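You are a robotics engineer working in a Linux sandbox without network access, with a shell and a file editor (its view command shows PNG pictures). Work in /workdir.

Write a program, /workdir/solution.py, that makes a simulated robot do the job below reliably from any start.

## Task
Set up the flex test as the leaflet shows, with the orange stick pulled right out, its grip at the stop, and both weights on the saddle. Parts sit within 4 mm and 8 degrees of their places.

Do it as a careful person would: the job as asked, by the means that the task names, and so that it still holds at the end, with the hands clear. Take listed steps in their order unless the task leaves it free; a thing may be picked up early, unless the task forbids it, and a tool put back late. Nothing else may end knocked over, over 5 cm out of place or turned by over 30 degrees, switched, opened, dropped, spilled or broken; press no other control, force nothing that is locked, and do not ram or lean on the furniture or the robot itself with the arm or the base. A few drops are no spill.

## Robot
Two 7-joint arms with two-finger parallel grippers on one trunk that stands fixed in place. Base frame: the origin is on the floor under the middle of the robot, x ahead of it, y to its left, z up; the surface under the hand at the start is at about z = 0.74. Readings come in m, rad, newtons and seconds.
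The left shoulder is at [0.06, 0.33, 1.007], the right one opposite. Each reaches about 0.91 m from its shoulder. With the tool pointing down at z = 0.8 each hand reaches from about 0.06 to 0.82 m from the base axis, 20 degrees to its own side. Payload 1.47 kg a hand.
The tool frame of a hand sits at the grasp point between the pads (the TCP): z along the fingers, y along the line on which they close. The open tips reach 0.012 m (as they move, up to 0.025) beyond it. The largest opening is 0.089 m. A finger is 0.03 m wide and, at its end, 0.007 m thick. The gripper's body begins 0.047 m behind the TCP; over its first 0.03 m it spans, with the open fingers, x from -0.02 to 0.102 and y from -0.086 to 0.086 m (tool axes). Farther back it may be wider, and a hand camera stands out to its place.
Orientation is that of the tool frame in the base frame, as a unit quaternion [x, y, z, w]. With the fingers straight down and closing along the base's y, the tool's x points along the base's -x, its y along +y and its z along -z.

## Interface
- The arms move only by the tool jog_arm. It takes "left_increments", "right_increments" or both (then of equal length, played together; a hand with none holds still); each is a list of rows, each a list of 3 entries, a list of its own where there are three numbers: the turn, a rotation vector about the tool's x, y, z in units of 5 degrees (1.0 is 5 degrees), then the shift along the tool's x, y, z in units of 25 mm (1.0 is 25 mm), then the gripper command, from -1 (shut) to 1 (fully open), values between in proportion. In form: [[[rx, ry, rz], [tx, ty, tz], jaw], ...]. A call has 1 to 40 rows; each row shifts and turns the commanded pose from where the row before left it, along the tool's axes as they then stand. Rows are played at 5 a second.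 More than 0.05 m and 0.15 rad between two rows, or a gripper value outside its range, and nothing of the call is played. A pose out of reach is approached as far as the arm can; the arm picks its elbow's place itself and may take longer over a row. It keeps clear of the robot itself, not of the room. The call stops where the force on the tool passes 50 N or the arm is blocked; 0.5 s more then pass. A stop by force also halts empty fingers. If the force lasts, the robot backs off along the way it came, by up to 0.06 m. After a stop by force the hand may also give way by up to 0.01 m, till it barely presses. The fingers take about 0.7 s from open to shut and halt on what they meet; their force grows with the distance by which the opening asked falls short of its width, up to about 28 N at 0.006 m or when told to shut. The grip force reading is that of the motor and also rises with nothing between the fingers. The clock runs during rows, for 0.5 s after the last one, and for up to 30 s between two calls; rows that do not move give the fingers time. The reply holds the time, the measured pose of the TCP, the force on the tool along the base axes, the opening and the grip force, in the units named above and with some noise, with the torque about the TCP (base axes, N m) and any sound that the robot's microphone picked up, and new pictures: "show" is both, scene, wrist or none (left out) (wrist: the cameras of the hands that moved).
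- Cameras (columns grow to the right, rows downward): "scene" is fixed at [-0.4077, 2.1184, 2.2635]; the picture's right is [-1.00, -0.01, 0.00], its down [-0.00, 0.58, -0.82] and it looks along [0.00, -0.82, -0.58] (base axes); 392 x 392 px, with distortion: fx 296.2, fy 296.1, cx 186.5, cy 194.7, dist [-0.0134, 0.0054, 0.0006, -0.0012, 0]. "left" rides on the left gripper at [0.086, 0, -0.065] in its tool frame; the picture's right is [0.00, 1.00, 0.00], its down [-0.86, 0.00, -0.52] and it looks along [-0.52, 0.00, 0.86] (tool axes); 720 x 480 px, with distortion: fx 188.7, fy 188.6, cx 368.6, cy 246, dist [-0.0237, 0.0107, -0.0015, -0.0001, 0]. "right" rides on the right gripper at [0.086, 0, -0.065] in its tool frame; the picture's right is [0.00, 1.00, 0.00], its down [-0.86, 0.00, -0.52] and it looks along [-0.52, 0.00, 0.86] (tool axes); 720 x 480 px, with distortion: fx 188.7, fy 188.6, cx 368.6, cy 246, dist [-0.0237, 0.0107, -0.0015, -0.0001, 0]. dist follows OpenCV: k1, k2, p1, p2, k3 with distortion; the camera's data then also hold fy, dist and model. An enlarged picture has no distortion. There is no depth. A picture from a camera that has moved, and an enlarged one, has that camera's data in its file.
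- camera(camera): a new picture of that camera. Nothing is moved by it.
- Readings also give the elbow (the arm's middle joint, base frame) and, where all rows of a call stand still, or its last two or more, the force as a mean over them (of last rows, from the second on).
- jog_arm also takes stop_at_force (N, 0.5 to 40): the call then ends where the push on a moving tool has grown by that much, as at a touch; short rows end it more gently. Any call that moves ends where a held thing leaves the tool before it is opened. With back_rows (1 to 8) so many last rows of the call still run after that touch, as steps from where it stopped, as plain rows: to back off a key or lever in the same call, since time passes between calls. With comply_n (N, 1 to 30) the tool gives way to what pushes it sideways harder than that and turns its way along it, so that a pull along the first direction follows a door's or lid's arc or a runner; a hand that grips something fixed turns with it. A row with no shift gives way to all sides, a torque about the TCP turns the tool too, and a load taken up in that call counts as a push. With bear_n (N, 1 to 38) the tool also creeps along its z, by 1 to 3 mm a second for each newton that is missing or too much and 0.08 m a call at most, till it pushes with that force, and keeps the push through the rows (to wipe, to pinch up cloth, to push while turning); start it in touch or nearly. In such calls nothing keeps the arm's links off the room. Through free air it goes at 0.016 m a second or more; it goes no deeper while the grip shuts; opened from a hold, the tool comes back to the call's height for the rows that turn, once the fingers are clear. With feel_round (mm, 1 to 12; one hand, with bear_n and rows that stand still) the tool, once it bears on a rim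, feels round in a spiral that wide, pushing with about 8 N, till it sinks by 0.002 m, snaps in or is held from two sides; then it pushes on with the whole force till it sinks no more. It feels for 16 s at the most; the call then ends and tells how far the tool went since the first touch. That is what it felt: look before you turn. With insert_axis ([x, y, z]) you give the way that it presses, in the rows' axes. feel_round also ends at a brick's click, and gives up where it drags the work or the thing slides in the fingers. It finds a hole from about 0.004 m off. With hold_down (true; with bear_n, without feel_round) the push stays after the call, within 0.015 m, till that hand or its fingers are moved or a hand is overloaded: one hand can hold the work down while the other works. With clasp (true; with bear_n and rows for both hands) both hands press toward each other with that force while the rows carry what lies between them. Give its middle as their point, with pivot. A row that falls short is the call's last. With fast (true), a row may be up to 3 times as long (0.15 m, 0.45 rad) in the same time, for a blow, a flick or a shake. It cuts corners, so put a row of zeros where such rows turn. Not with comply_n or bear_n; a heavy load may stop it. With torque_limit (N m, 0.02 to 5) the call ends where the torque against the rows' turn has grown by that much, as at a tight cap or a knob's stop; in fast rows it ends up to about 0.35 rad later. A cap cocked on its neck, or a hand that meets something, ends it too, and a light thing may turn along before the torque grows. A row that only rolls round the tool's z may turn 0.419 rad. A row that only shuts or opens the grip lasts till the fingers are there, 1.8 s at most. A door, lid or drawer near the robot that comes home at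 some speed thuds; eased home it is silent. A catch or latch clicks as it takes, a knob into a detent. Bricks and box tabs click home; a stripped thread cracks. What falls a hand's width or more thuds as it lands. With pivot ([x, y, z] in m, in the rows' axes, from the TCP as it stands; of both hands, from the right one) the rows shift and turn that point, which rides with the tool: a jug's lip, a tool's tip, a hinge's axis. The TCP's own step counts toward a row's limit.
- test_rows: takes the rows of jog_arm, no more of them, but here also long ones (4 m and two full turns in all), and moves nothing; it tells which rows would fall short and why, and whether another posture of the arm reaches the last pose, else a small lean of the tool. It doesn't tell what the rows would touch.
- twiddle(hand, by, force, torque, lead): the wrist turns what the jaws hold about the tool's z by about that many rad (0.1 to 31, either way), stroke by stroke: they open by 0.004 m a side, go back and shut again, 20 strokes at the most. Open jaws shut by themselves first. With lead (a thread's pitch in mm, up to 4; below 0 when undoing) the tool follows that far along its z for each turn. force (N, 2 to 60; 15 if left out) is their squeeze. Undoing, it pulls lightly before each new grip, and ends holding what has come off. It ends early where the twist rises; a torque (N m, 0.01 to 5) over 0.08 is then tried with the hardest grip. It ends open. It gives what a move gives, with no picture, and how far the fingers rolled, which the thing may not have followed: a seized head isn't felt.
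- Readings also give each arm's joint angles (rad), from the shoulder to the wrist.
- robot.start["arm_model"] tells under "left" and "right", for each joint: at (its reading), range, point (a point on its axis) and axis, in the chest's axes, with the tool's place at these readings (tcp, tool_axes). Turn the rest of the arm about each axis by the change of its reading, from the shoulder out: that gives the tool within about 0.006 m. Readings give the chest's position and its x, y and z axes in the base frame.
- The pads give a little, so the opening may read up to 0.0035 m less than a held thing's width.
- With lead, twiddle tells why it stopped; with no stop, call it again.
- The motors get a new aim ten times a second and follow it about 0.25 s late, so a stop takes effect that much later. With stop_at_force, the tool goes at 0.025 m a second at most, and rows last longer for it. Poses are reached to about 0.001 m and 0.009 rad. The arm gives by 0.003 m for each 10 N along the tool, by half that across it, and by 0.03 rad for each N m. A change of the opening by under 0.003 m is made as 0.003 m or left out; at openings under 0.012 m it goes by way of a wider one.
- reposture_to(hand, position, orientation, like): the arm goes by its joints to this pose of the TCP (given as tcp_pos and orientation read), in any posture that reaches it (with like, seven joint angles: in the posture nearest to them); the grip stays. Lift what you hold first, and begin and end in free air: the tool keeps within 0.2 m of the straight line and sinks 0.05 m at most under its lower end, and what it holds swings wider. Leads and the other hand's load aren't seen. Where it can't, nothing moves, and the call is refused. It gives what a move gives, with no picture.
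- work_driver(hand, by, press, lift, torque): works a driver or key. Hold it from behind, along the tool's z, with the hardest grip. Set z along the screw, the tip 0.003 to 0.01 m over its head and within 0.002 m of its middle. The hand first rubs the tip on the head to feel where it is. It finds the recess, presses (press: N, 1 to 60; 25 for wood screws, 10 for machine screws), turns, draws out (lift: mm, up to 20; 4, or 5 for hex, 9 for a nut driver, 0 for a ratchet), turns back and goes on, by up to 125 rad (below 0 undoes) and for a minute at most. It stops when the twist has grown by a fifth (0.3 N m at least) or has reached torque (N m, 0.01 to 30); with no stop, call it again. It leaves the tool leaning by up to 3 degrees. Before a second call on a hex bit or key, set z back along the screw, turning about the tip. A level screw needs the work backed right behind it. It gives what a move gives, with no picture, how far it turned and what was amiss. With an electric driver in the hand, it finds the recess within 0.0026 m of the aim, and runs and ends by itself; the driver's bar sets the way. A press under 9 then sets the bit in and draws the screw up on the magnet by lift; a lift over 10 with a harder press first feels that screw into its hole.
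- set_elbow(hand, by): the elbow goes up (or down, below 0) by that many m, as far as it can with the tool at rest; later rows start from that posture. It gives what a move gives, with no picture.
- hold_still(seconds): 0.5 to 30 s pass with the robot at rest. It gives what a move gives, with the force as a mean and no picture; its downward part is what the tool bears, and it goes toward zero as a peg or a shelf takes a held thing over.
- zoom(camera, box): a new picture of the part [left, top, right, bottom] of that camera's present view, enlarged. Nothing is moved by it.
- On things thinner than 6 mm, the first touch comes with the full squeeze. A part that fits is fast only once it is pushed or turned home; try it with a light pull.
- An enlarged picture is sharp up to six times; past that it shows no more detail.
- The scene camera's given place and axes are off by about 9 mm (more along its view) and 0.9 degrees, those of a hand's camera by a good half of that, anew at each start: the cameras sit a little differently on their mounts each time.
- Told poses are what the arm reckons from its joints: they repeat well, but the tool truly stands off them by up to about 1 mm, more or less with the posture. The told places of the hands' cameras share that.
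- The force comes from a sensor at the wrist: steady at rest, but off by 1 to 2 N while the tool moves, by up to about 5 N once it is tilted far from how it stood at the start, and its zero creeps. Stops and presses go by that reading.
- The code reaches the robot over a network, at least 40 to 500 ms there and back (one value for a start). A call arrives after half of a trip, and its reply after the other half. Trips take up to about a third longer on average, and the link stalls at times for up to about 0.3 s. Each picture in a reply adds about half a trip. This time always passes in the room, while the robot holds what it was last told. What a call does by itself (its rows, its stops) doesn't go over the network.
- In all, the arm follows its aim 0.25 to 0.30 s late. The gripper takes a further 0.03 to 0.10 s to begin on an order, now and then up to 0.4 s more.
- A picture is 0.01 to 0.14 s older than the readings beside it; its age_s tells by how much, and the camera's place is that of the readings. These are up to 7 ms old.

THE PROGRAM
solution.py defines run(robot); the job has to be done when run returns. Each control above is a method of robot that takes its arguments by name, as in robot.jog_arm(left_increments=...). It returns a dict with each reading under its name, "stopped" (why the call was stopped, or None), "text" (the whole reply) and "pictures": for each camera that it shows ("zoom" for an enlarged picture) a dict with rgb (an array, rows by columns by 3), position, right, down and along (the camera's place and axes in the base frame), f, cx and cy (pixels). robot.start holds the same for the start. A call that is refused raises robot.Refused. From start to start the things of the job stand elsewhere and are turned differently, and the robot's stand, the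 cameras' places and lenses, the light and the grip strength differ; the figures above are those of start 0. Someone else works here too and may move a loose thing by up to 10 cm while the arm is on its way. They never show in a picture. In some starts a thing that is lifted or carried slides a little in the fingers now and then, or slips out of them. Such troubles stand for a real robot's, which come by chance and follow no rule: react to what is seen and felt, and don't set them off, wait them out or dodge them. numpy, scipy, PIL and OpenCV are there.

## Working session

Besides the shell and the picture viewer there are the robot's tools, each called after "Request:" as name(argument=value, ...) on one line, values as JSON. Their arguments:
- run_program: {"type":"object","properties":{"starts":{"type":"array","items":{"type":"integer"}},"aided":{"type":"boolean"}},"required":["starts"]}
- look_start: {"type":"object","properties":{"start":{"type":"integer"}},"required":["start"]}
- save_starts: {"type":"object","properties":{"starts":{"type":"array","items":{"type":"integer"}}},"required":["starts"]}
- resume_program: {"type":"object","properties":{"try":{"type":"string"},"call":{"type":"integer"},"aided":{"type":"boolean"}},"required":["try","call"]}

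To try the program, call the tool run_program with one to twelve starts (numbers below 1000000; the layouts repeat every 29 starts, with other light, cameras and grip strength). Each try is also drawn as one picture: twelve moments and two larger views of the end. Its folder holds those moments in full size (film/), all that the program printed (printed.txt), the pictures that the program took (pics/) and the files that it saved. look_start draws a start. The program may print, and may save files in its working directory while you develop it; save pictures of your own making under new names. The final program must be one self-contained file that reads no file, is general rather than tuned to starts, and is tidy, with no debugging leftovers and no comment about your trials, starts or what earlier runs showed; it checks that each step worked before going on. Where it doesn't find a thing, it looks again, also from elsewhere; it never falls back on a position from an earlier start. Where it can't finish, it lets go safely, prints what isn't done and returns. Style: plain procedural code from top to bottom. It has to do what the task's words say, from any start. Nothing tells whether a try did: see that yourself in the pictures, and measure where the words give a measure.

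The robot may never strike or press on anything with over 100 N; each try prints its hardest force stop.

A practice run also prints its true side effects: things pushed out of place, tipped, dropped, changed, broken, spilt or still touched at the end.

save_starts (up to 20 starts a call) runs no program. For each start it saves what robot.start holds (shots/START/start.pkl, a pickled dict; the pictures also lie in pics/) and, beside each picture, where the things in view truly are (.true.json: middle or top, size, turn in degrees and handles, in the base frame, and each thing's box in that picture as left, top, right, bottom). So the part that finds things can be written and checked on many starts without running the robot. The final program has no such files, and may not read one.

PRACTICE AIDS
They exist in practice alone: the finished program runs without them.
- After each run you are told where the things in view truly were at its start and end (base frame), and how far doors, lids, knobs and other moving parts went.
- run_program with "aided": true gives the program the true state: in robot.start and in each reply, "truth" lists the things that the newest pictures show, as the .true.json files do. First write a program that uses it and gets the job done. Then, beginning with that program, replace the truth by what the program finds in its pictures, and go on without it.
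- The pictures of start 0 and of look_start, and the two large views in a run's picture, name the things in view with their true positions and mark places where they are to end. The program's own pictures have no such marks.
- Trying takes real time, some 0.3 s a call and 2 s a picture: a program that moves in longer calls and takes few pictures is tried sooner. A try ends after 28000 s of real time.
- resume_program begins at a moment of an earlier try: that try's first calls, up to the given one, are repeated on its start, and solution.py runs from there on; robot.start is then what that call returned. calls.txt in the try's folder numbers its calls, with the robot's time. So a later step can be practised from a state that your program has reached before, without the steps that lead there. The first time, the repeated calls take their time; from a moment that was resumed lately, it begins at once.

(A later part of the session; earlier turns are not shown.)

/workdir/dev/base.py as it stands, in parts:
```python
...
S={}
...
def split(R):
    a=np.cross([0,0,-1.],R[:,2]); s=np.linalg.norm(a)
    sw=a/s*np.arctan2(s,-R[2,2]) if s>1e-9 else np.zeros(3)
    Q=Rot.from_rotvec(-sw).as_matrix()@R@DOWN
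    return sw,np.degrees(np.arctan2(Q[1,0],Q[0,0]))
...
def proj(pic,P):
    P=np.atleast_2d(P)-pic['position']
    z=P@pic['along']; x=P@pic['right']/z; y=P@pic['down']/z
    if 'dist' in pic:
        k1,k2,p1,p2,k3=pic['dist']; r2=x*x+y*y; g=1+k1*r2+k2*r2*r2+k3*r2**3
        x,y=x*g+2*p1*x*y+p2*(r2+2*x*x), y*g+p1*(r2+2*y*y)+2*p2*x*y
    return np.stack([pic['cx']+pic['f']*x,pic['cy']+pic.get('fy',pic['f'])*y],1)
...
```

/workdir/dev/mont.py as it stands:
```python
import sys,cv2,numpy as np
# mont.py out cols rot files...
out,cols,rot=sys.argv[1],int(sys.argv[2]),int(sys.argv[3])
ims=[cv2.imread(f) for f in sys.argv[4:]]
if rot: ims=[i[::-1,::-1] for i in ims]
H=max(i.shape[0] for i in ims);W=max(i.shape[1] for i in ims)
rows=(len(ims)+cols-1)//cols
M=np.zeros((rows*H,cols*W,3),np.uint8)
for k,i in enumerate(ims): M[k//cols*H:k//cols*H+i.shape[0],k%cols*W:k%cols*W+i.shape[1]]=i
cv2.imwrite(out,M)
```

Request:
run_program(starts=[0], aided=true)

```text
start 0: the program ran to its end; ended at 85 s after 57 calls; force stops 0; side effects: none; picture: runs/006_start0/film.png
truly, at the start (base frame, m): flex test bed middle [0.566, 0.121, 0.797], turned -98.0 degrees; orange test stick middle [0.628, 0.491, 0.775], turned 6.0 degrees; grip rest middle [0.578, -0.206, 0.77], turned 23.0 degrees; tip rest middle [0.571, -0.275, 0.771], turned -92.0 degrees; load saddle middle [0.68, -0.213, 0.777], turned 20.0 degrees; disc weight middle [0.496, -0.181, 0.757], turned 180.0 degrees; disc weight middle [0.376, -0.328, 0.748], turned 118.0 degrees
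truly, at the end (base frame, m): flex test bed middle [0.566, 0.121, 0.797], turned -98.0 degrees; orange test stick middle [0.628, 0.491, 0.775], turned 6.0 degrees; grip rest middle [0.578, -0.206, 0.77], turned 23.0 degrees; load saddle middle [0.68, -0.213, 0.777], turned 20.0 degrees; disc weight middle [0.496, -0.181, 0.757], turned 180.0 degrees; disc weight middle [0.376, -0.328, 0.748], turned 118.0 degrees; weight board middle [0.587, -0.236, 0.744], turned -92.0 degrees; flex test leaflet middle [0.82, 0.082, 0.873], turned -91.0 degrees
truly, parts that move: orange test stick middle section slides from 0 (shut) to 120 (open) mm: 0 at the start, 0 to 0 on the way, 0 at the end; orange test stick tip section slides from 0 (shut) to 120 (open) mm: 0 at the start, 0 to 0 on the way, 0 at the end
-0.4, -0.2, 0.2] 0.0889 39.2 [-0.073, 0.611, -0.382, 1.349, 0.227, 1.223, -1.937] [0.2661, 0.3648, 1.219]
go left [0.55 0.45 1.05] err [ 0.0008 -0.0006  0.0006] 0.65 None [0.1, -0.3, 0.3] 0.0889 46.2 [0.621, 0.14, -0.925, 1.695, 0.113, 1.363, 1.26] [0.143, 0.322, 1.2928]
go left [0.6512 0.5569 0.8938] err [-0.     -0.0001 -0.0003] 0.33 None [0.0, -0.7, -0.2] 0.0889 48.3 [-0.169, 0.888, -0.635, 1.079, 0.84, 1.588, 0.89] [0.305, 0.4038, 1.159]
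go left [0.55 0.45 1.05] err [-0.0003  0.0003 -0.0003] 0.32 None [-0.2, -0.3, 0.3] 0.0889 52.3 [0.661, 0.134, -0.967, 1.709, 0.115, 1.353, 1.244] [0.1408, 0.3218, 1.293]
go left [0.45 0.12 1.  ] err [ 0.0005  0.0009 -0.0005] 0.16 None [0.3, -0.1, 0.4] 0.0447 56.3 [1.105, -0.129, -0.583, 2.065, -0.079, 1.189, 0.555] [0.0881, 0.3381, 1.303]
go right [ 0.45 -0.15  1.  ] err [-0.0006 -0.0005 -0.0015] 0.28 None [-0.4, -0.3, 0.0] 0.0889 63.9 [0.321, -0.152, 0.105, 2.114, 0.016, 1.185, -1.155] [0.0649, -0.3221, 1.305]
go right [ 0.45 -0.15  1.  ] err [-0.0002 -0.0011 -0.0013] 0.23 None [-0.7, 0.4, 0.1] 0.0889 70.5 [0.052, -0.202, -0.017, 2.351, 0.967, 1.189, 1.131] [0.053, -0.331, 1.305]
go left [0.45 0.12 1.  ] err [-0.0007 -0.0014  0.0011] 0.08 None [-0.2, -0.2, 0.6] 0.0447 75.3 [0.948, -0.12, -0.429, 2.061, -0.052, 1.19, 2.11] [0.0851, 0.3329, 1.3039]
go left [0.45 0.12 1.  ] err [-0.0001  0.0002 -0.0001] 0.2 None [-0.2, -0.2, 0.2] 0.0447 78.9 [1.094, -0.129, -0.571, 2.065, -0.077, 1.189, 0.557] [0.0881, 0.3379, 1.3031]
go left [0.45 0.12 1.  ] err [ 0.      0.0002 -0.0001] 0.16 None [-0.2, -0.2, 0.6] 0.0447 79.9 [1.094, -0.129, -0.571, 2.065, -0.077, 1.189, 0.557] [0.0881, 0.3379, 1.3031]
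go left [0.45 0.12 1.  ] err [-0.0001  0.      0.    ] 0.47 None [0.2, 0.1, 1.0] 0.0447 80.9 [1.093, -0.134, -0.572, 2.068, -0.07, 1.183, 0.553] [0.087, 0.3391, 1.303]
go left [0.45 0.12 1.  ] err [-0.0002 -0.0006 -0.0001] 0.36 None [0.1, -0.1, 0.7] 0.0447 81.8 [1.094, -0.129, -0.571, 2.063, -0.075, 1.189, 0.55] [0.0881, 0.3371, 1.303]
go left [0.45 0.12 1.  ] err [0.0009 0.0008 0.    ] 0.16 None [0.0, -0.3, 0.5] 0.0447 82.8 [1.093, -0.127, -0.571, 2.061, -0.075, 1.189, 0.555] [0.0881, 0.3371, 1.303]
go left [0.45 0.12 1.  ] err [-0.0002 -0.0004  0.    ] 0.16 None [-0.2, -0.7, 0.3] 0.0447 83.8 [1.093, -0.129, -0.569, 2.063, -0.075, 1.189, 0.559] [0.0881, 0.3371, 1.303]
go left [0.45 0.12 1.  ] err [-0.0001 -0.0003  0.    ] 0.16 None [0.1, -0.7, 0.3] 0.0447 84.8 [1.093, -0.129, -0.569, 2.063, -0.075, 1.189, 0.559] [0.0881, 0.3371, 1.303]
```

```bash
cd /workdir/runs/006_start0; head -14 printed.txt | cut -c1-220; python3 ../../dev/mont.py /tmp/m0.png 2 1 s0_a.png s0_b.png s0_c.png s1_d.png;python3 ../../dev/mont.py /tmp/m1.png 2 0 fright1b.png fright1a.png fright0.png fright-1.png g0z.png g1.png
```

```text
left 1 0.0889 0.0 [0.3884 0.0525 1.0836]
left 0 0.0439 0.1 [0.3884 0.0525 1.0836]
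left -0.5 0.0221 0.1 [0.3884 0.0525 1.0836]
left -1 0.0 22.8 [0.3884 0.0525 1.0836]
right 1 0.0889 0.1 [ 0.3276 -0.2145  1.1383]
right 0 0.0439 0.0 [ 0.3276 -0.2145  1.1383]
right -0.5 0.0221 0.0 [ 0.3276 -0.2145  1.1383]
right -1 0.0 22.7 [ 0.3276 -0.2145  1.1383]
go right [ 0.35 -0.4   1.1 ] err [ 0.      0.0005 -0.0021] 0.34 None [-0.1, 0.5, -0.1] 0.0889 33.5 [-0.716, -0.646, 0.319, 2.199, 0.194, 1.564, 2.679] [-0.0321, -0.2281, 1.2709]
go left [0.55 0.45 1.05] err [ 0.0003  0.0006 -0.0002] 0.23 None [-0.1, 0.1, 0.5] 0.0889 36.7 [0.127, 0.094, -0.391, 1.698, 0.04, 1.356, -1.843] [0.1381, 0.3401, 1.294]
go left [0.6528 0.5417 0.9267] err [-0.0007 -0.0004  0.0008] 0.23 None [-0.4, -0.2, 0.2] 0.0889 39.2 [-0.073, 0.611, -0.382, 1.349, 0.227, 1.223, -1.937] [0.2661, 0.3648, 1.219]
go left [0.55 0.45 1.05] err [ 0.0008 -0.0006  0.0006] 0.65 None [0.1, -0.3, 0.3] 0.0889 46.2 [0.621, 0.14, -0.925, 1.695, 0.113, 1.363, 1.26] [0.143, 0.322, 1.2928]
go left [0.6512 0.5569 0.8938] err [-0.     -0.0001 -0.0003] 0.33 None [0.0, -0.7, -0.2] 0.0889 48.3 [-0.169, 0.888, -0.635, 1.079, 0.84, 1.588, 0.89] [0.305, 0.4038, 1.159]
go left [0.55 0.45 1.05] err [-0.0003  0.0003 -0.0003] 0.32 None [-0.2, -0.3, 0.3] 0.0889 52.3 [0.661, 0.134, -0.967, 1.709, 0.115, 1.353, 1.244] [0.1408, 0.3218, 1.293]
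```

View /tmp/m0.png

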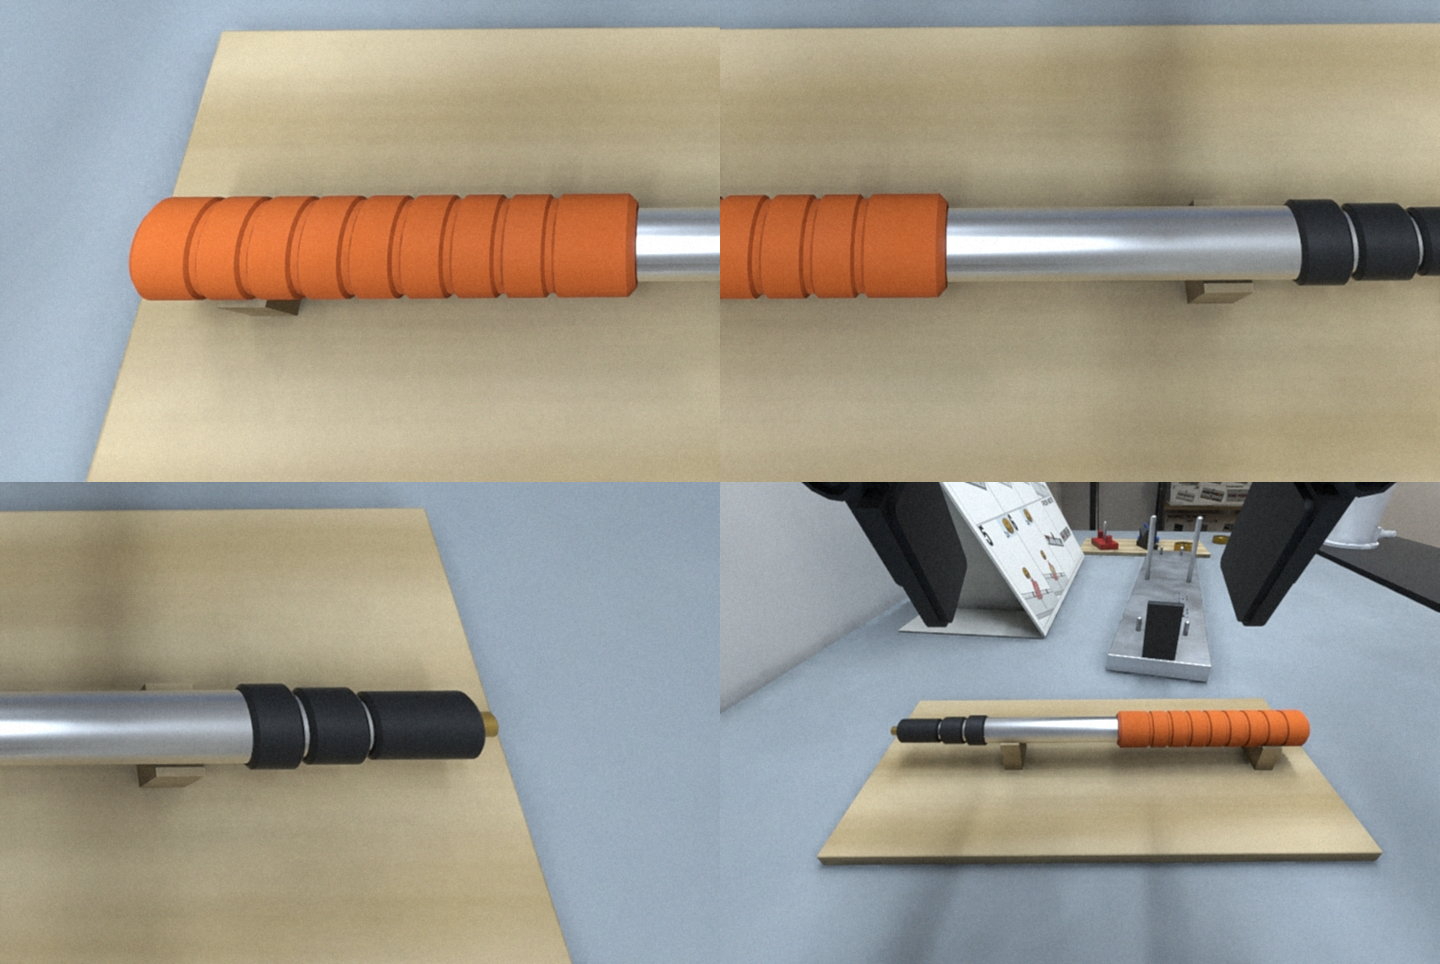

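View /tmp/m1.png

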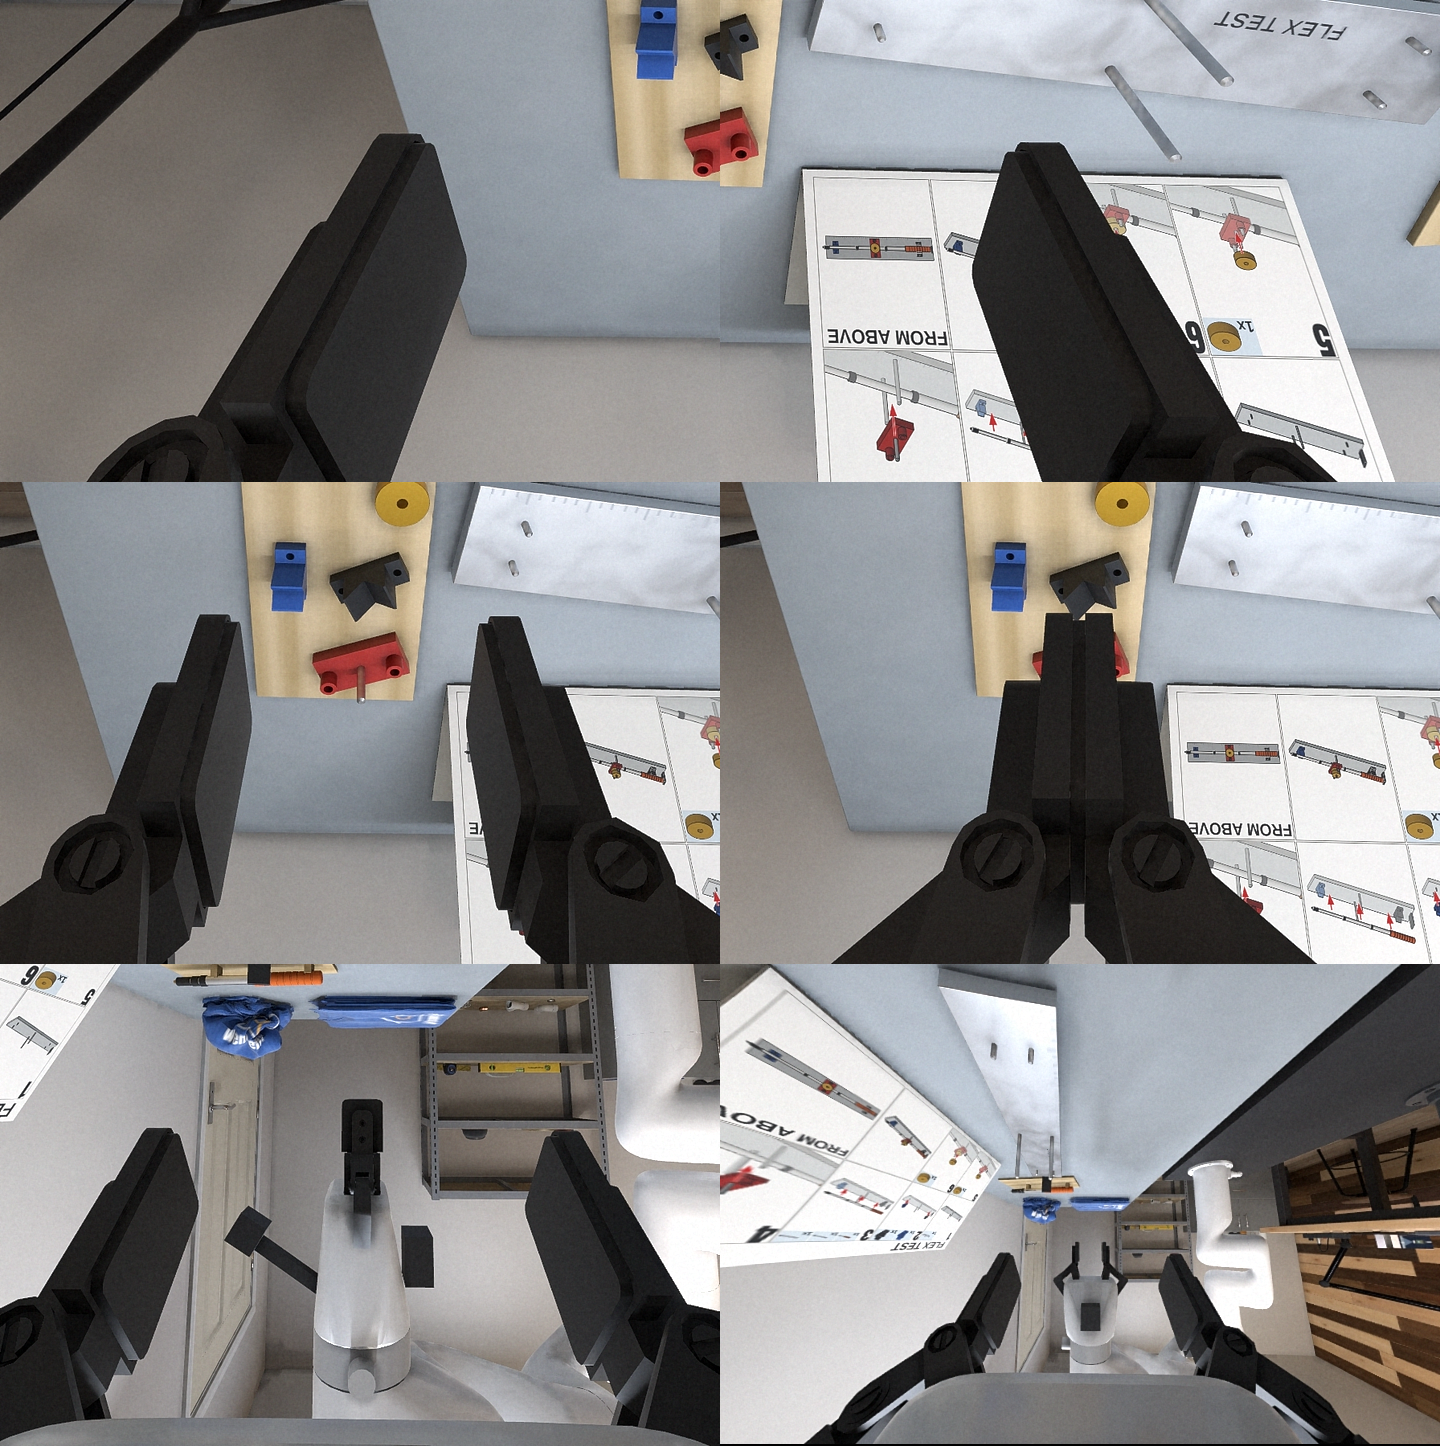

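```bash
cd /workdir; mkdir -p src; cat > src/a_geometry.py <<'E'
import itertools

import cv2
import numpy as np
from scipy.spatial import ConvexHull
from scipy.spatial.transform import Rotation

MM = 0.001
X, Y, Z = np.eye(3)


# ---------------------------------------------------------------- poses (4 x 4 matrices)

def frame(place=(0, 0, 0), turn=np.eye(3)):
    pose = np.eye(4)
    pose[:3, :3], pose[:3, 3] = turn, place
    return pose


def shift(x=0.0, y=0.0, z=0.0):
    return frame((x, y, z))


def spin(axis, degrees):
    return frame(turn=Rotation.from_rotvec(np.asarray(axis) * np.radians(degrees)).as_matrix())


def twist(step):
    return frame(step[:3], Rotation.from_rotvec(step[3:]).as_matrix())


def untwist(pose):
    return np.r_[pose[:3, 3], Rotation.from_matrix(pose[:3, :3]).as_rotvec()]


def inverse(pose):
    return frame(-pose[:3, :3].T @ pose[:3, 3], pose[:3, :3].T)


def apply(pose, points):
    return np.asarray(points) @ pose[:3, :3].T + pose[:3, 3]


def unit(vector):
    return vector / np.maximum(np.linalg.norm(vector, axis=-1, keepdims=True), 1e-12)


def bearing(vector):
    return np.degrees(np.arctan2(vector[1], vector[0]))


def nearest_turn(angle, to):
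    return to + (angle - to + 180) % 360 - 180


def slope(pose):
    return np.degrees(np.arccos(np.clip(pose[2, 2], -1, 1)))


# ---------------------------------------------------------------- shapes (built in mm, kept in m)
# A shape is a set of convex solids, with points on its visible edges and its round shafts.

def new_shape(spacing):
    return {"spacing": spacing, "points": np.zeros((0, 3)), "tangents": np.zeros((0, 3)),
            "shafts": [], "corners": [], "planes": []}


def add_edge_points(shape, points, tangents):
    shape["points"] = np.vstack([shape["points"], points * MM])
    shape["tangents"] = np.vstack([shape["tangents"], np.broadcast_to(tangents, points.shape)])


def spread(length, spacing):
    count = max(1, round(length / spacing))
    return (np.arange(count) + 0.5) / count


def add_line(shape, a, b):
    a, b = np.array(a, float), np.array(b, float)
    share = spread(np.linalg.norm(b - a), shape["spacing"])
    add_edge_points(shape, a + share[:, None] * (b - a), unit(b - a))


def circle(axis, count):
    angle = np.arange(count)[:, None] * 2 * np.pi / count
    return np.cos(angle) * np.cross(Y, axis) + np.sin(angle) * Y


def add_ring(shape, centre, axis, radius):
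    spokes = circle(axis, 16 if radius < 6 else 32 if radius < 15 else 72)
    add_edge_points(shape, np.array(centre) + radius * spokes, np.cross(axis, spokes))


def add_solid(shape, corners):
    corners = np.array(corners, float) * MM
    shape["corners"].append(corners)
    shape["planes"].append(np.unique(ConvexHull(corners).equations.round(6), axis=0))


def add_profile(shape, outline, x0, x1):
    """Edges of an outline in (y, z) drawn out along x."""
    for a, b in zip(outline, outline[1:] + outline[:1]):
        add_line(shape, (x0, *a), (x1, *a))
        add_line(shape, (x0, *a), (x0, *b))
        add_line(shape, (x1, *a), (x1, *b))


def add_block(shape, xs, ys, zs, edges=True):
    add_solid(shape, list(itertools.product(xs, ys, zs)))
    if edges:
        add_profile(shape, [(ys[0], zs[0]), (ys[1], zs[0]), (ys[1], zs[1]), (ys[0], zs[1])], *xs)


def add_shaft(shape, foot, axis, radius, length, rims=(0, 1)):
    foot = np.array(foot, float)
    spokes = radius * circle(axis, 16 if radius < 15 else 36)
    add_solid(shape, np.vstack([foot + spokes, foot + spokes + axis * length]))
    stations = spread(length, min(shape["spacing"], 2.5)) * length
    shape["shafts"].append((foot * MM, axis, radius * MM, stations * MM))
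    for end in rims:
        add_ring(shape, foot + axis * length * end, axis, radius)


def edge_points(shape, eye):
    """Edge points and their tangents, with the shafts' outlines as seen from eye."""
    points, tangents = [shape["points"]], [shape["tangents"]]
    for foot, axis, radius, stations in shape["shafts"]:
        out = eye - foot - axis * ((eye - foot) @ axis)
        cos = min(radius / np.linalg.norm(out), 1)
        for side in (-1, 1):
            rim = cos * unit(out) + side * np.sqrt(1 - cos * cos) * np.cross(axis, unit(out))
            points.append(foot + radius * rim + stations[:, None] * axis)
            tangents.append(np.tile(axis, (len(stations), 1)))
    return np.vstack(points), np.vstack(tangents)


def hidden(shape, eye, points, margin):
    """Which points the shape, grown by margin, hides from eye (all in the shape's frame)."""
    covered = np.zeros(len(points), bool)
    for planes in shape["planes"]:
        start = planes[:, :3] @ eye + planes[:, 3] - margin
        rate = (points - eye) @ planes[:, :3].T + 1e-12
        cross = -start / rate
        covered |= np.where(rate < 0, cross, 0).max(1).clip(0) < np.where(rate > 0, cross, 1).min(1).clip(None, 1)
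    return covered


def distance_to(shape, points):
    """A lower bound on each point's distance from the shape; below zero inside it."""
    return np.min([(points @ planes[:, :3].T + planes[:, 3]).max(1) for planes in shape["planes"]], axis=0)
E
cat > src/c_fit.py <<'E'


# ---------------------------------------------------------------- fitting shapes to pictures
# A thing is a shape with a pose: in the base frame, or in a tool frame when it has a "hand".

def new_thing(shape, pose, hand=None):
    return {"shape": shape, "pose": pose, "hand": hand}


def new_shot(picture, hand, tool, width):
    rgb, f = picture["rgb"], picture["f"]
    if "dist" in picture:
        lens = np.array([[f, 0, picture["cx"]], [0, picture["fy"], picture["cy"]], [0, 0, 1]])
        ideal = lens.copy()
        ideal[1, 1] = f
        rgb = cv2.undistort(rgb, lens, np.array(picture["dist"], float), None, ideal)
    axes = Rotation.from_matrix(np.column_stack([picture["right"], picture["down"], picture["along"]]))
    told = frame(picture["position"], axes.as_matrix())
    return {"rgb": rgb, "f": f, "centre": np.array([picture["cx"], picture["cy"]]) - 0.5, "hand": hand,
            "told": told, "tool": told @ inverse(CAMERA_IN_TOOL), "width": width, "blurred": {}}


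def camera_pose(shot):
    return shot["told"] @ mounts[shot["hand"]]["pose"]


def pose_in_base(thing, shot):
    if thing["hand"] is None:
        return thing["pose"]
    return shot["tool"] @ thing["pose"]


def to_pixels(shot, points):
    """Pixels of points given in the camera's frame."""
    return shot["centre"] + shot["f"] * points[..., :2] / np.maximum(points[..., 2:], 1e-3)


def project(shot, points):
    return to_pixels(shot, apply(inverse(camera_pose(shot)), points))


def on_level(shot, pixels, z):
    """Where the rays through pixels meet the level z."""
    camera = camera_pose(shot)
    slopes = (np.asarray(pixels) - shot["centre"]) / shot["f"]
    rays = np.concatenate([slopes, np.ones_like(slopes[..., :1])], -1) @ camera[:3, :3].T
    return camera[:3, 3] + rays * (z - camera[2, 3]) / np.minimum(rays[..., 2:], -1e-3)


def blurred(shot, sigma):
    if sigma not in shot["blurred"]:
        shot["blurred"][sigma] = cv2.GaussianBlur(np.log(shot["rgb"].astype(np.float32) + 30), (0, 0), sigma)
    return shot["blurred"][sigma]


def visible_edges(shot, thing, screens):
    """The thing's edge points in view: own frame, camera frame, pixels, normals in the picture."""
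    pose, camera = pose_in_base(thing, shot), camera_pose(shot)
    eye = apply(inverse(pose), camera[:3, 3])
    points, tangents = edge_points(thing["shape"], eye)
    to_camera = inverse(camera) @ pose
    seen = apply(to_camera, points)
    pixels = to_pixels(shot, seen)
    along = to_pixels(shot, apply(to_camera, points + tangents * 1e-4)) - pixels
    size = np.array(shot["rgb"].shape[1::-1])
    keep = (seen[:, 2] > 0.03) & (pixels > 6).all(1) & (pixels < size - 7).all(1)
    keep &= np.linalg.norm(along, axis=1) > 0.2e-4 * shot["f"] / np.maximum(seen[:, 2], 0.03)
    keep[keep] = ~hidden(thing["shape"], eye, points[keep], -0.15 * MM)
    for screen in screens:
        if screen is not thing:
            back = inverse(pose_in_base(screen, shot))
            keep[keep] = ~hidden(screen["shape"], apply(back, camera[:3, 3]), apply(back @ pose, points[keep]),
                                 -0.15 * MM)
    return points[keep], seen[keep], pixels[keep], unit(along[keep])[:, ::-1] * [1, -1]


def edge_candidates(shot, pixels, normals, reach):
    """Offsets along the normals at which the picture has edges, and how clear these are."""
    sigma = 1.2 if reach < 10 else 2.0
    offsets = np.arange(-reach - 2, reach + 3.0)
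    across = pixels[:, None] + offsets[:, None] * normals[:, None]
    profile = 0
    for aside in (-3, 0, 3):
        grid = (across + aside * normals[:, None, ::-1] * [1, -1]).astype(np.float32)
        profile = profile + cv2.remap(blurred(shot, sigma), grid, None, cv2.INTER_LINEAR,
                                      borderMode=cv2.BORDER_REPLICATE) / 3
    rise = np.linalg.norm(profile[:, 2:] - profile[:, :-2], axis=2) * sigma
    before, middle, after = rise[:, :-2], rise[:, 1:-1], rise[:, 2:]
    peak = (middle >= before) & (middle > after) & (middle > 0.035)
    exact = offsets[2:-2] + np.where(peak, 0.5 * (after - before) / (2 * middle - before - after + 1e-9), 0)
    return exact, np.where(peak, middle ** 2 / (middle ** 2 + 0.12 ** 2), 0)


def jacobian(points, pull):
    return np.hstack([pull, np.cross(points, pull)])


def fit(shots, loose, fixed=(), screens=(), reaches=(24, 12, 6, 3)):
    """Moves the loose things (and camera mounts) till their edges lie on those of the pictures.

    loose holds pairs of a thing and how far it may stray from its pose (mm and degrees, own axes).
    """
    homes = [thing["pose"] for thing, _ in loose]
    firmness = 1 / (np.array([play for _, play in loose]) * np.r_[[MM] * 3, [np.pi / 180] * 3]).ravel() ** 2
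    column = {id(thing): 6 * k for k, (thing, _) in enumerate(loose)}
    things = [thing for thing, _ in loose if "shape" in thing] + list(fixed)
    for reach in reaches:
        rows, offsets, clarity, grain = [], [], [], []
        for shot in shots:
            present = [thing for thing in things if thing["hand"] in (None, shot["hand"])]
            covers = present + list(screens) + [new_thing(hand_shape(shot["width"]), np.eye(4), shot["hand"])]
            for thing in present:
                own, seen, pixels, normals = visible_edges(shot, thing, [] if thing.get("bare") else covers)
                if len(own) == 0:
                    continue
                pull = np.c_[normals, -(normals * seen[:, :2]).sum(1) / seen[:, 2]] * shot["f"] / seen[:, 2:]
                row = np.zeros((len(own), len(firmness)))
                if id(thing) in column:
                    turn = (inverse(camera_pose(shot)) @ pose_in_base(thing, shot))[:3, :3]
                    row[:, column[id(thing)]:][:, :6] = jacobian(own, pull @ turn)
                if id(mounts[shot["hand"]]) in column:
                    row[:, column[id(mounts[shot["hand"]])]:][:, :6] = -jacobian(seen, pull)
                found = edge_candidates(shot, pixels, normals, reach)
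                rows.append(row), offsets.append(found[0]), clarity.append(found[1])
        if not rows:
            return
        rows, offsets, clarity = np.vstack(rows), np.vstack(offsets), np.vstack(clarity)
        strayed = np.concatenate([untwist(inverse(home) @ thing["pose"]) for home, (thing, _) in zip(homes, loose)])
        step = np.zeros(len(firmness))
        for blur in reach * np.array([0.6, 0.6, 0.45, 0.45, 0.3, 0.3]):
            chance = clarity * np.exp(-0.5 * ((offsets - (rows @ step)[:, None]) / blur) ** 2)
            best = np.arange(len(rows)), chance.argmax(1)
            weighted = rows.T * chance[best] / (blur + 2) ** 2
            step = np.linalg.solve(weighted @ rows + np.diag(firmness), weighted @ offsets[best] - firmness * strayed)
        for k, (thing, _) in enumerate(loose):
            thing["pose"] = thing["pose"] @ twist(step[6 * k:6 * k + 6])


def agreement(shots, thing, screens=()):
    """The share of the thing's edge points in view that lie on an edge of the pictures, and their number."""
    hits = []
    for shot in shots:
        covers = list(screens) + [new_thing(hand_shape(shot["width"]), np.eye(4), shot["hand"])]
        _, _, pixels, normals = visible_edges(shot, thing, [] if thing.get("bare") else covers)
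        if len(pixels):
            offsets, clarity = edge_candidates(shot, pixels, normals, 3)
            hits.extend(((clarity > 0.15) & (np.abs(offsets) < 2)).any(1))
    return (np.mean(hits) if hits else 0.0), len(hits)
E
cat > dev/dims.py <<'E'
import sys,pickle,glob
exec(open('/workdir/src/a_geometry.py').read())
exec(open('/workdir/src/c_fit.py').read())
np.set_printoptions(precision=2,suppress=True,linewidth=150)
for f in ['/workdir/runs/006_start0/s0.pkl','/workdir/runs/006_start0/fright0.pkl','/workdir/runs/006_start0/g1.pkl']:
    p=pickle.load(open(f,'rb')); h=p['hand']
    T=frame(p['S'][h+'_tcp_pos'],Rotation.from_quat(p['S'][h+'_orientation']).as_matrix())
    C=frame(p['position'],np.column_stack([p['right'],p['down'],p['along']]))
    print((inverse(T)@C)*1000)
E
python3 dev/dims.py
```

```text
[[   0.09 -855.8  -517.22   86.46]
 [1000.      0.93   -1.44    0.1 ]
 [   1.76 -517.18  855.87  -63.84]
 [   0.      0.      0.   1000.  ]]
[[  -1.2  -854.96 -518.71   86.13]
 [1000.     -1.11   -0.44   -0.83]
 [  -0.1  -518.71  854.96  -64.73]
 [   0.      0.      0.   1000.  ]]
[[  -0.26 -855.74 -517.56   87.17]
 [1000.      0.45   -1.27   -0.34]
 [   1.34 -517.48  855.67  -65.5 ]
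 [   0.      0.      0.   1000.  ]]
```

```bash
cd /workdir; cat > /tmp/t.py <<'E'
import sys,pickle,glob
exec(open('/workdir/src/a_geometry.py').read())
np.set_printoptions(precision=2,suppress=True,linewidth=150)
def show(tag,p,S,h):
    T=frame(S[h+'_tcp_pos'],Rotation.from_quat(S[h+'_orientation']).as_matrix())
    C=frame(p['position'],np.column_stack([p['right'],p['down'],p['along']]))
    D=inverse(T)@C
    return (tag,h,D[:3,3]*1000,np.degrees(np.arcsin(D[0,2])).round(2),(D[1,1:3]*1000))
for s in range(0,12):
    d=pickle.load(open(f'/workdir/shots/{s}/start.pkl','rb'))
    print(*show(s,d['pictures']['left'],d,'left'),*show(s,d['pictures']['right'],d,'right'),d['pictures']['left']['f'],d['pictures']['right']['f'])
for f in sorted(glob.glob('/workdir/runs/006_start0/*.pkl')):
    p=pickle.load(open(f,'rb')); print(*show(f[-14:],p,p['S'],p['hand']))
E
python3 /tmp/t.py
```

```text
0 left [ 86.1   -0.03 -63.8 ] -31.19 [-0.31  0.36] 0 right [ 86.13  -0.83 -64.73] -31.25 [-1.11 -0.44] 188.7 188.7
1 left [ 86.1  -0.2 -63.9] -31.08 [0.6 0.4] 1 right [ 85.5    0.77 -64.4 ] -31.03 [1.67 0.31] 188.7 188.7
2 left [ 86.2  -0.2 -64. ] -31.18 [0.  0.6] 2 right [ 86.8   -0.84 -64.5 ] -31.16 [-0.05  0.62] 188.7 188.7
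3 left [ 86.1    0.13 -63.8 ] -31.1 [-0.27 -0.61] 3 right [ 86.4  -0.9 -64.6] -31.09 [-0.28 -0.55] 188.7 188.7
4 left [ 86.3  -0.1 -63.7] -31.12 [ 0.3 -1.2] 4 right [ 86.6  -1.3 -64.5] -31.15 [ 0. -1.] 188.7 188.7
5 left [ 86.2   0.2 -63.6] -31.18 [-0.1 -1.4] 5 right [ 85.57   0.63 -64.77] -31.18 [ 0.04 -0.51] 188.7 188.7
6 left [ 86.3    0.06 -64.2 ] -31.1 [-0.13 -1.83] 6 right [ 87.1   0.4 -64.8] -31.12 [ 0.9 -1. ] 188.7 188.7
7 left [ 86.4    0.15 -64.1 ] -30.99 [-2.23  0.94] 7 right [ 86.9    0.67 -64.7 ] -30.98 [-1.81  0.47] 188.7 188.7
8 left [ 86.43   0.13 -63.73] -31.2 [-0.97  0.39] 8 right [ 85.6  -0.5 -64.8] -31.15 [-0.2  1. ] 188.7 188.7
9 left [ 86.4   0.1 -63.7] -31.07 [-1.2 -0.5] 9 right [ 85.8   0.7 -64.4] -31.14 [-1.3 -0.6] 188.7 188.7
10 left [ 86.37   0.   -63.97] -31.1 [-0.2 -1.9] 10 right [ 87.4  -0.1 -64.8] -31.13 [ 0.5 -1.5] 188.7 188.7
11 left [ 86.37   0.   -63.77] -31.14 [ 0.4 -0.4] 11 right [ 87.46   0.33 -64.35] -31.25 [ 0.23 -0.61] 188.7 188.7
/fleft-0.5.pkl left [ 86.1   -0.03 -63.8 ] -31.19 [-0.61  0.16]
t0/fleft-1.pkl left [ 86.1   -0.03 -63.8 ] -31.19 [-0.61  0.16]
rt0/fleft0.pkl left [ 86.1   -0.03 -63.8 ] -31.19 [-0.61  0.16]
t0/fleft1a.pkl left [ 86.1   -0.03 -63.8 ] -31.19 [-0.61  0.16]
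t0/fleft1b.pkl left [ 86.1   -0.03 -63.8 ] -31.19 [-0.61  0.16]
fright-0.5.pkl right [ 86.13  -0.83 -64.73] -31.25 [-1.11 -0.44]
0/fright-1.pkl right [ 86.13  -0.83 -64.73] -31.25 [-1.11 -0.44]
t0/fright0.pkl right [ 86.13  -0.83 -64.73] -31.25 [-1.11 -0.44]
0/fright1a.pkl right [ 86.13  -0.83 -64.73] -31.25 [-1.11 -0.44]
0/fright1b.pkl right [ 86.13  -0.83 -64.73] -31.25 [-1.11 -0.44]
_start0/g0.pkl right [ 86.96  -0.44 -65.41] -31.18 [1.12 0.08]
start0/g0z.pkl right [ 86.83  -0.54 -65.26] -31.17 [1.82 0.98]
_start0/g1.pkl right [ 87.17  -0.34 -65.5 ] -31.17 [ 0.45 -1.27]
_start0/s0.pkl left [ 86.46   0.1  -63.84] -31.15 [ 0.93 -1.44]
tart0/s0_a.pkl left [ 86.45   0.2  -63.84] -31.15 [ 0.93 -1.44]
tart0/s0_b.pkl left [ 86.46   0.1  -63.84] -31.15 [ 0.93 -1.44]
tart0/s0_c.pkl left [ 86.46   0.1  -63.84] -31.15 [ 0.92 -1.34]
tart0/s0_d.pkl left [ 86.46   0.1  -63.84] -31.15 [ 0.93 -1.34]
_start0/s1.pkl left [ 85.81   0.1  -64.84] -31.03 [-3.59  0.6 ]
tart0/s1_a.pkl left [ 85.9   -0.01 -64.44] -31.02 [-3.3   0.51]
tart0/s1_b.pkl left [ 85.86  -0.01 -64.53] -31.02 [-3.41  0.61]
tart0/s1_c.pkl left [ 85.81  -0.01 -64.62] -31.01 [-3.41  0.62]
tart0/s1_d.pkl left [ 85.81  -0.01 -64.62] -31.01 [-3.41  0.62]
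```

```bash
cd /workdir; cat > dev/dims.py <<'E'
import sys,pickle,glob
exec(open('/workdir/src/a_geometry.py').read())
exec(open('/workdir/src/c_fit.py').read())
np.set_printoptions(precision=2,suppress=True,linewidth=150)
CAMERA_IN_TOOL=frame((0.086,0,-0.065),spin(Y,-31.15)[:3,:3]@np.array([[0,-1,0],[1,0,0],[0,0,1.]]))
mounts={h:{'pose':np.eye(4)} for h in('left','right')}
def rest(d):
    s=new_shape(1.5); t,L,b,w,H,v,fl,hy,hr=[d[k] for k in 't L b w H v fl hy hr'.split()]
    add_profile(s,[(-L,0),(L,0),(L,b),(w,b),(w,H),(w-fl,H),(0,v),(fl-w,H),(-w,H),(-w,b),(-L,b)],-t,t)
    add_block(s,(-t,t),(-L,L),(0,b),edges=False)
    for k in(-1,1):
        add_solid(s,[(x,k*y,z) for x in(-t,t) for y,z in[(0,0),(w,0),(w,H),(w-fl,H),(0,v)]])
        add_ring(s,(0,k*hy,b),Z,hr)
    return s
def pin(s,x,y,z0,z1,r,c):
    add_shaft(s,(x,y,z0),Z,r,z1-c-z0); add_ring(s,(x,y,z1),Z,r-c)
def saddle(d):
    s=new_shape(1.5); add_block(s,(-d['t'],d['t']),(-d['L'],d['L']),(0,d['b']))
    for k in(-1,1):
        add_shaft(s,(0,k*d['hy'],d['b']),Z,d['br'],d['bt']-d['b']); add_ring(s,(0,k*d['hy'],d['bt']),Z,d['hr'])
    pin(s,0,0,d['b'],d['H'],d['pr'],d['c']); return s
def disc(d):
    s=new_shape(1.5); add_shaft(s,(0,0,0),Z,d['r'],d['H']); add_ring(s,(0,0,d['H']),Z,d['hr']); return s
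def bed(d):
    s=new_shape(3); add_block(s,(-d['L'],d['L']),(-d['W'],d['W']),(d['z0'],d['b']))
    add_block(s,(d['s0'],d['s1']),(-d['sw'],d['sw']),(d['b'],d['sh']))
    for k in(-1,1):
        pin(s,d['gx'],k*d['gy'],d['b'],d['ph'],d['pr'],d['pc']);pin(s,d['tx'],k*d['ty'],d['b'],d['ph'],d['pr'],d['pc'])
        pin(s,d['qx'],k*d['qy'],d['b'],d['qh'],d['qr'],d['qc'])
    return s
def stick(d):
    s=new_shape(2.5)
    add_shaft(s,(d['x0'],0,0),X,d['r0'],d['x1']-d['x0']);add_shaft(s,(d['x1'],0,0),X,d['r1'],d['x2']-d['x1'],())
    add_shaft(s,(d['x2'],0,0),X,d['r2'],d['x3']-d['x2']);add_shaft(s,(d['x4'],0,0),X,d['r3'],d['x5']-d['x4']);add_shaft(s,(d['x6'],0,0),X,d['r4'],d['x7']-d['x6'])
    add_shaft(s,(d['x7'],0,0),X,d['r5'],d['x8']-d['x7'],(1,))
    return s
def load(f,h):
    p=pickle.load(open(f,'rb')); return new_shot(p,h,None,0.089)
def hand_shape(w): return new_shape(1)
def draw(shots,things,out,cols=2):
    ims=[]
    for sh in shots:
        im=np.ascontiguousarray(sh['rgb'][:,:,::-1])
        for t in things:
            for p in visible_edges(sh,t,[])[2]: cv2.circle(im,(int(p[0]*16),int(p[1]*16)),14,(0,255,0),-1,cv2.LINE_AA,4)
        ims.append(cv2.resize(im,(720,482))[::-1,::-1])
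    while len(ims)%cols: ims.append(ims[0]*0)
    cv2.imwrite(out,np.vstack([np.hstack(ims[i:i+cols]) for i in range(0,len(ims),cols)]))
def refine(build,d,free,shots,poses,sig=0.5):
    # one object pose per group of shots; dims shared
    for it,reach in enumerate([12,8,6,4,4,3,3,3]):
        sh0=build(d); A=[];b=[];W=[]; n=len(free)+6*len(poses)
        dsh=[build(dict(d,**{k:d[k]+1e-4})) for k in free]
        for sh,g in shots:
            T=poses[g]; eye=apply(inverse(T),camera_pose(sh)[:3,3])
            own,seen,pix,nor=visible_edges(sh,new_thing(sh0,T),[])
            allp=edge_points(sh0,eye)[0]; idx=[np.argmin(((allp-o)**2).sum(1)) for o in own]
            pull=np.c_[nor,-(nor*seen[:,:2]).sum(1)/seen[:,2]]*sh['f']/seen[:,2:]@(inverse(camera_pose(sh))@T)[:3,:3]
            row=np.zeros((len(own),n)); row[:,len(free)+6*g:][:,:6]=jacobian(own,pull)
            for k,s in enumerate(dsh):
                q=edge_points(s,eye)[0]
                if len(q)==len(allp): row[:,k]=((q-allp)[idx]*pull).sum(1)/1e-4
            off,cl=edge_candidates(sh,pix,nor,reach); ch=cl*np.exp(-.5*(off/(reach*.5))**2); j=ch.argmax(1); i=np.arange(len(j))
            A.append(row);b.append(off[i,j]);W.append(ch[i,j])
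        A=np.vstack(A);b=np.concatenate(b);W=np.concatenate(W)
        H=A.T*W@A+np.diag([0.3]*len(free)+[1e3,1e3,1e3,10,10,10]*len(poses)); st=np.linalg.solve(H,A.T*W@b)
        for k,name in enumerate(free): d[name]+=st[k]
        for g in range(len(poses)): poses[g]=poses[g]@twist(st[len(free)+6*g:][:6])
    print({k:round(float(d[k]),2) for k in free},'rms',np.sqrt((W*b*b).sum()/W.sum()).round(2))
if __name__=='__main__':
    R5='/workdir/runs/005_start0/';R6='/workdir/runs/006_start0/'
    at=lambda x,y,z,a: shift(x,y,z)@spin(Z,a)
    jobs={
    'g':(rest,dict(t=13,L=33,b=10,w=20,H=42,v=24,fl=2,hy=26,hr=3.7),'b w v fl hy hr t H',at(.578,-.206,.749,23),'right',[[R5+f'r{i}_g.pkl'] for i in range(4)]),
    't':(rest,dict(t=13,L=27,b=10,w=14,H=44,v=32,fl=2,hy=20,hr=3.7),'b w v fl hy hr t H',at(.571,-.275,.749,-92),'right',[[R5+f'r{i}_t.pkl'] for i in range(4)]),
    's':(saddle,dict(t=22,L=42,b=12,hy=32,br=8,bt=28,hr=4.7,H=56,pr=4,c=2),'t b hy br bt hr H pr c',at(.68,-.213,.749,20),'right',[[R5+f'r{i}_s.pkl'] for i in range(4)]),
    'w':(disc,dict(r=22,H=16,hr=4.7),'H hr',at(.496,-.181,.749,0),'right',[[R5+f'r{i}_w.pkl'] for i in range(3)]),
    'b':(bed,dict(L=250,W=50,z0=0,b=14,s0=-250,s1=-242,sw=18,sh=68,gx=-190,gy=26,tx=215,ty=20,ph=30,pr=3,pc=1.5,qx=15,qy=32,qh=114,qr=4,qc=2),'b s0 s1 sw sh gx gy tx ty ph pr pc qx qy qh qr qc',at(.566,.121,.74,-98),'left',[[R5+f'b{i}_a.pkl' for i in range(6)]]),
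    'k':(stick,dict(x0=1,x1=115,x2=205,x3=217,x4=219,x5=232,x6=234,x7=257,x8=262,r0=12,r1=9,r2=10.5,r3=9.5,r4=8.5,r5=3),'x1 x2 x3 x4 x5 x6 x7 x8 r1 r2 r3 r4 r5',at(.628,.491,.775,6)@shift(-.1085),'left',[[R6+f's{i}_{c}.pkl' for c in 'abc'] for i in range(2)]),
    }
    for key in sys.argv[1]:
        build,d,free,T0,h,groups=jobs[key]; shots=[];poses=[]
        mounts[h]['pose']=np.eye(4)
        ss=[[load(f,h) for f in g] for g in groups]
        t=new_thing(build(d),T0)
        fit(sum(ss,[]),[(mounts[h],[5,5,5,.6,.6,.6]),(t,[.5,.5,.5,.1,.1,1])],reaches=(48,48,32,24,16,12,8))
        print(key,'mount',untwist(mounts[h]['pose'])*[1e3,1e3,1e3,57.3,57.3,57.3])
        poses=[t['pose'].copy() for g in groups]; shots=[(s,g) for g,q in enumerate(ss) for s in q]
        draw([s for s,g in shots][:4 if key!='b' else 6],[t],f'/tmp/d0_{key}.png')
        refine(build,d,free.split(),shots,poses)
        for P in poses: print('   ',P[:3,3]*1000,Rotation.from_matrix(P[:3,:3]).as_euler('xyz',degrees=True))
E
time python3 dev/dims.py gtswbk
```

```text
g mount [-0.75 -3.37 -5.58 -0.2  -0.03 -0.78]
{'b': 11.52, 'w': 19.14, 'v': 24.87, 'fl': 1.32, 'hy': 26.13, 'hr': 3.66, 't': 13.04, 'H': 42.26} rms 0.62
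    [ 577.62 -206.96  749.6 ] [ 1.89 -0.11 24.31]
    [ 578.9  -206.8   748.51] [ 0.03  0.18 24.23]
    [ 578.52 -206.7   748.01] [-0.05  0.01 24.15]
    [ 577.7  -207.43  748.24] [ 0.63 -0.18 24.01]
t mount [ 0.9  -3.08 -4.95 -0.3  -0.6  -0.37]
{'b': 12.15, 'w': 13.19, 'v': 34.07, 'fl': 1.88, 'hy': 20.15, 'hr': 3.64, 't': 13.0, 'H': 45.74} rms 0.59
    [ 572.   -275.93  747.3 ] [  0.08  -0.37 -91.49]
    [ 573.5  -276.19  748.76] [  1.9   -0.58 -91.51]
    [ 572.57 -275.18  747.68] [  0.57   0.53 -91.59]
    [ 571.89 -276.18  747.06] [ -0.17  -0.25 -91.42]
s mount [ 1.01 -3.63 -2.51  0.   -0.52 -0.37]
{'t': 21.86, 'b': 13.63, 'hy': 33.07, 'br': 7.85, 'bt': 29.67, 'hr': 4.41, 'H': 55.9, 'pr': 3.96, 'c': 1.85} rms 0.51
    [ 680.45 -212.95  745.52] [ 0.23  0.24 20.22]
    [ 682.48 -213.28  745.97] [ 0.11  0.05 20.29]
    [ 681.31 -212.63  746.1 ] [-0.22 -0.04 20.1 ]
    [ 680.1  -213.27  746.03] [ 0.15  0.23 20.02]
w mount [ 1.21 -4.36 -8.28 -0.89 -0.74 -0.38]
{'H': 15.93, 'hr': 4.66} rms 0.56
    [ 495.74 -181.41  749.29] [-0.07 -0.23  0.  ]
    [ 495.53 -181.76  749.53] [-1.08  0.31 -0.01]
    [ 495.66 -182.04  749.86] [-0.66 -0.51  0.  ]
b mount [ 0.62  0.44 -1.69  0.12  0.79  0.24]
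{'b': 16.58, 's0': -248.81, 's1': -242.02, 'sw': 17.2, 'sh': 72.86, 'gx': -188.95, 'gy': 27.05, 'tx': 210.71, 'ty': 20.83, 'ph': 29.65, 'pr': 2.0, 'pc': -0.04, 'qx': 13.94, 'qy': 34.75, 'qh': 117.12, 'qr': 3.35, 'qc': 2.26} rms 0.75
    [564.51 120.93 738.84] [ -1.53   0.01 -98.01]
k mount [ 8.01  4.48 -7.01  0.05 -0.36  0.07]
{'x1': 119.38, 'x2': 207.0, 'x3': 218.67, 'x4': 220.71, 'x5': 233.65, 'x6': 234.8, 'x7': 260.93, 'x8': 262.93, 'r1': 8.47, 'r2': 9.73, 'r3': 8.75, 'r4': 7.74, 'r5': 4.95} rms 0.69
    [517.98 479.76 774.18] [ 0.   -1.61  5.78]
    [518.49 480.46 775.56] [-0.01 -0.76  7.02]
real	0m4.271s
user	0m6.311s
sys	0m0.132s
```

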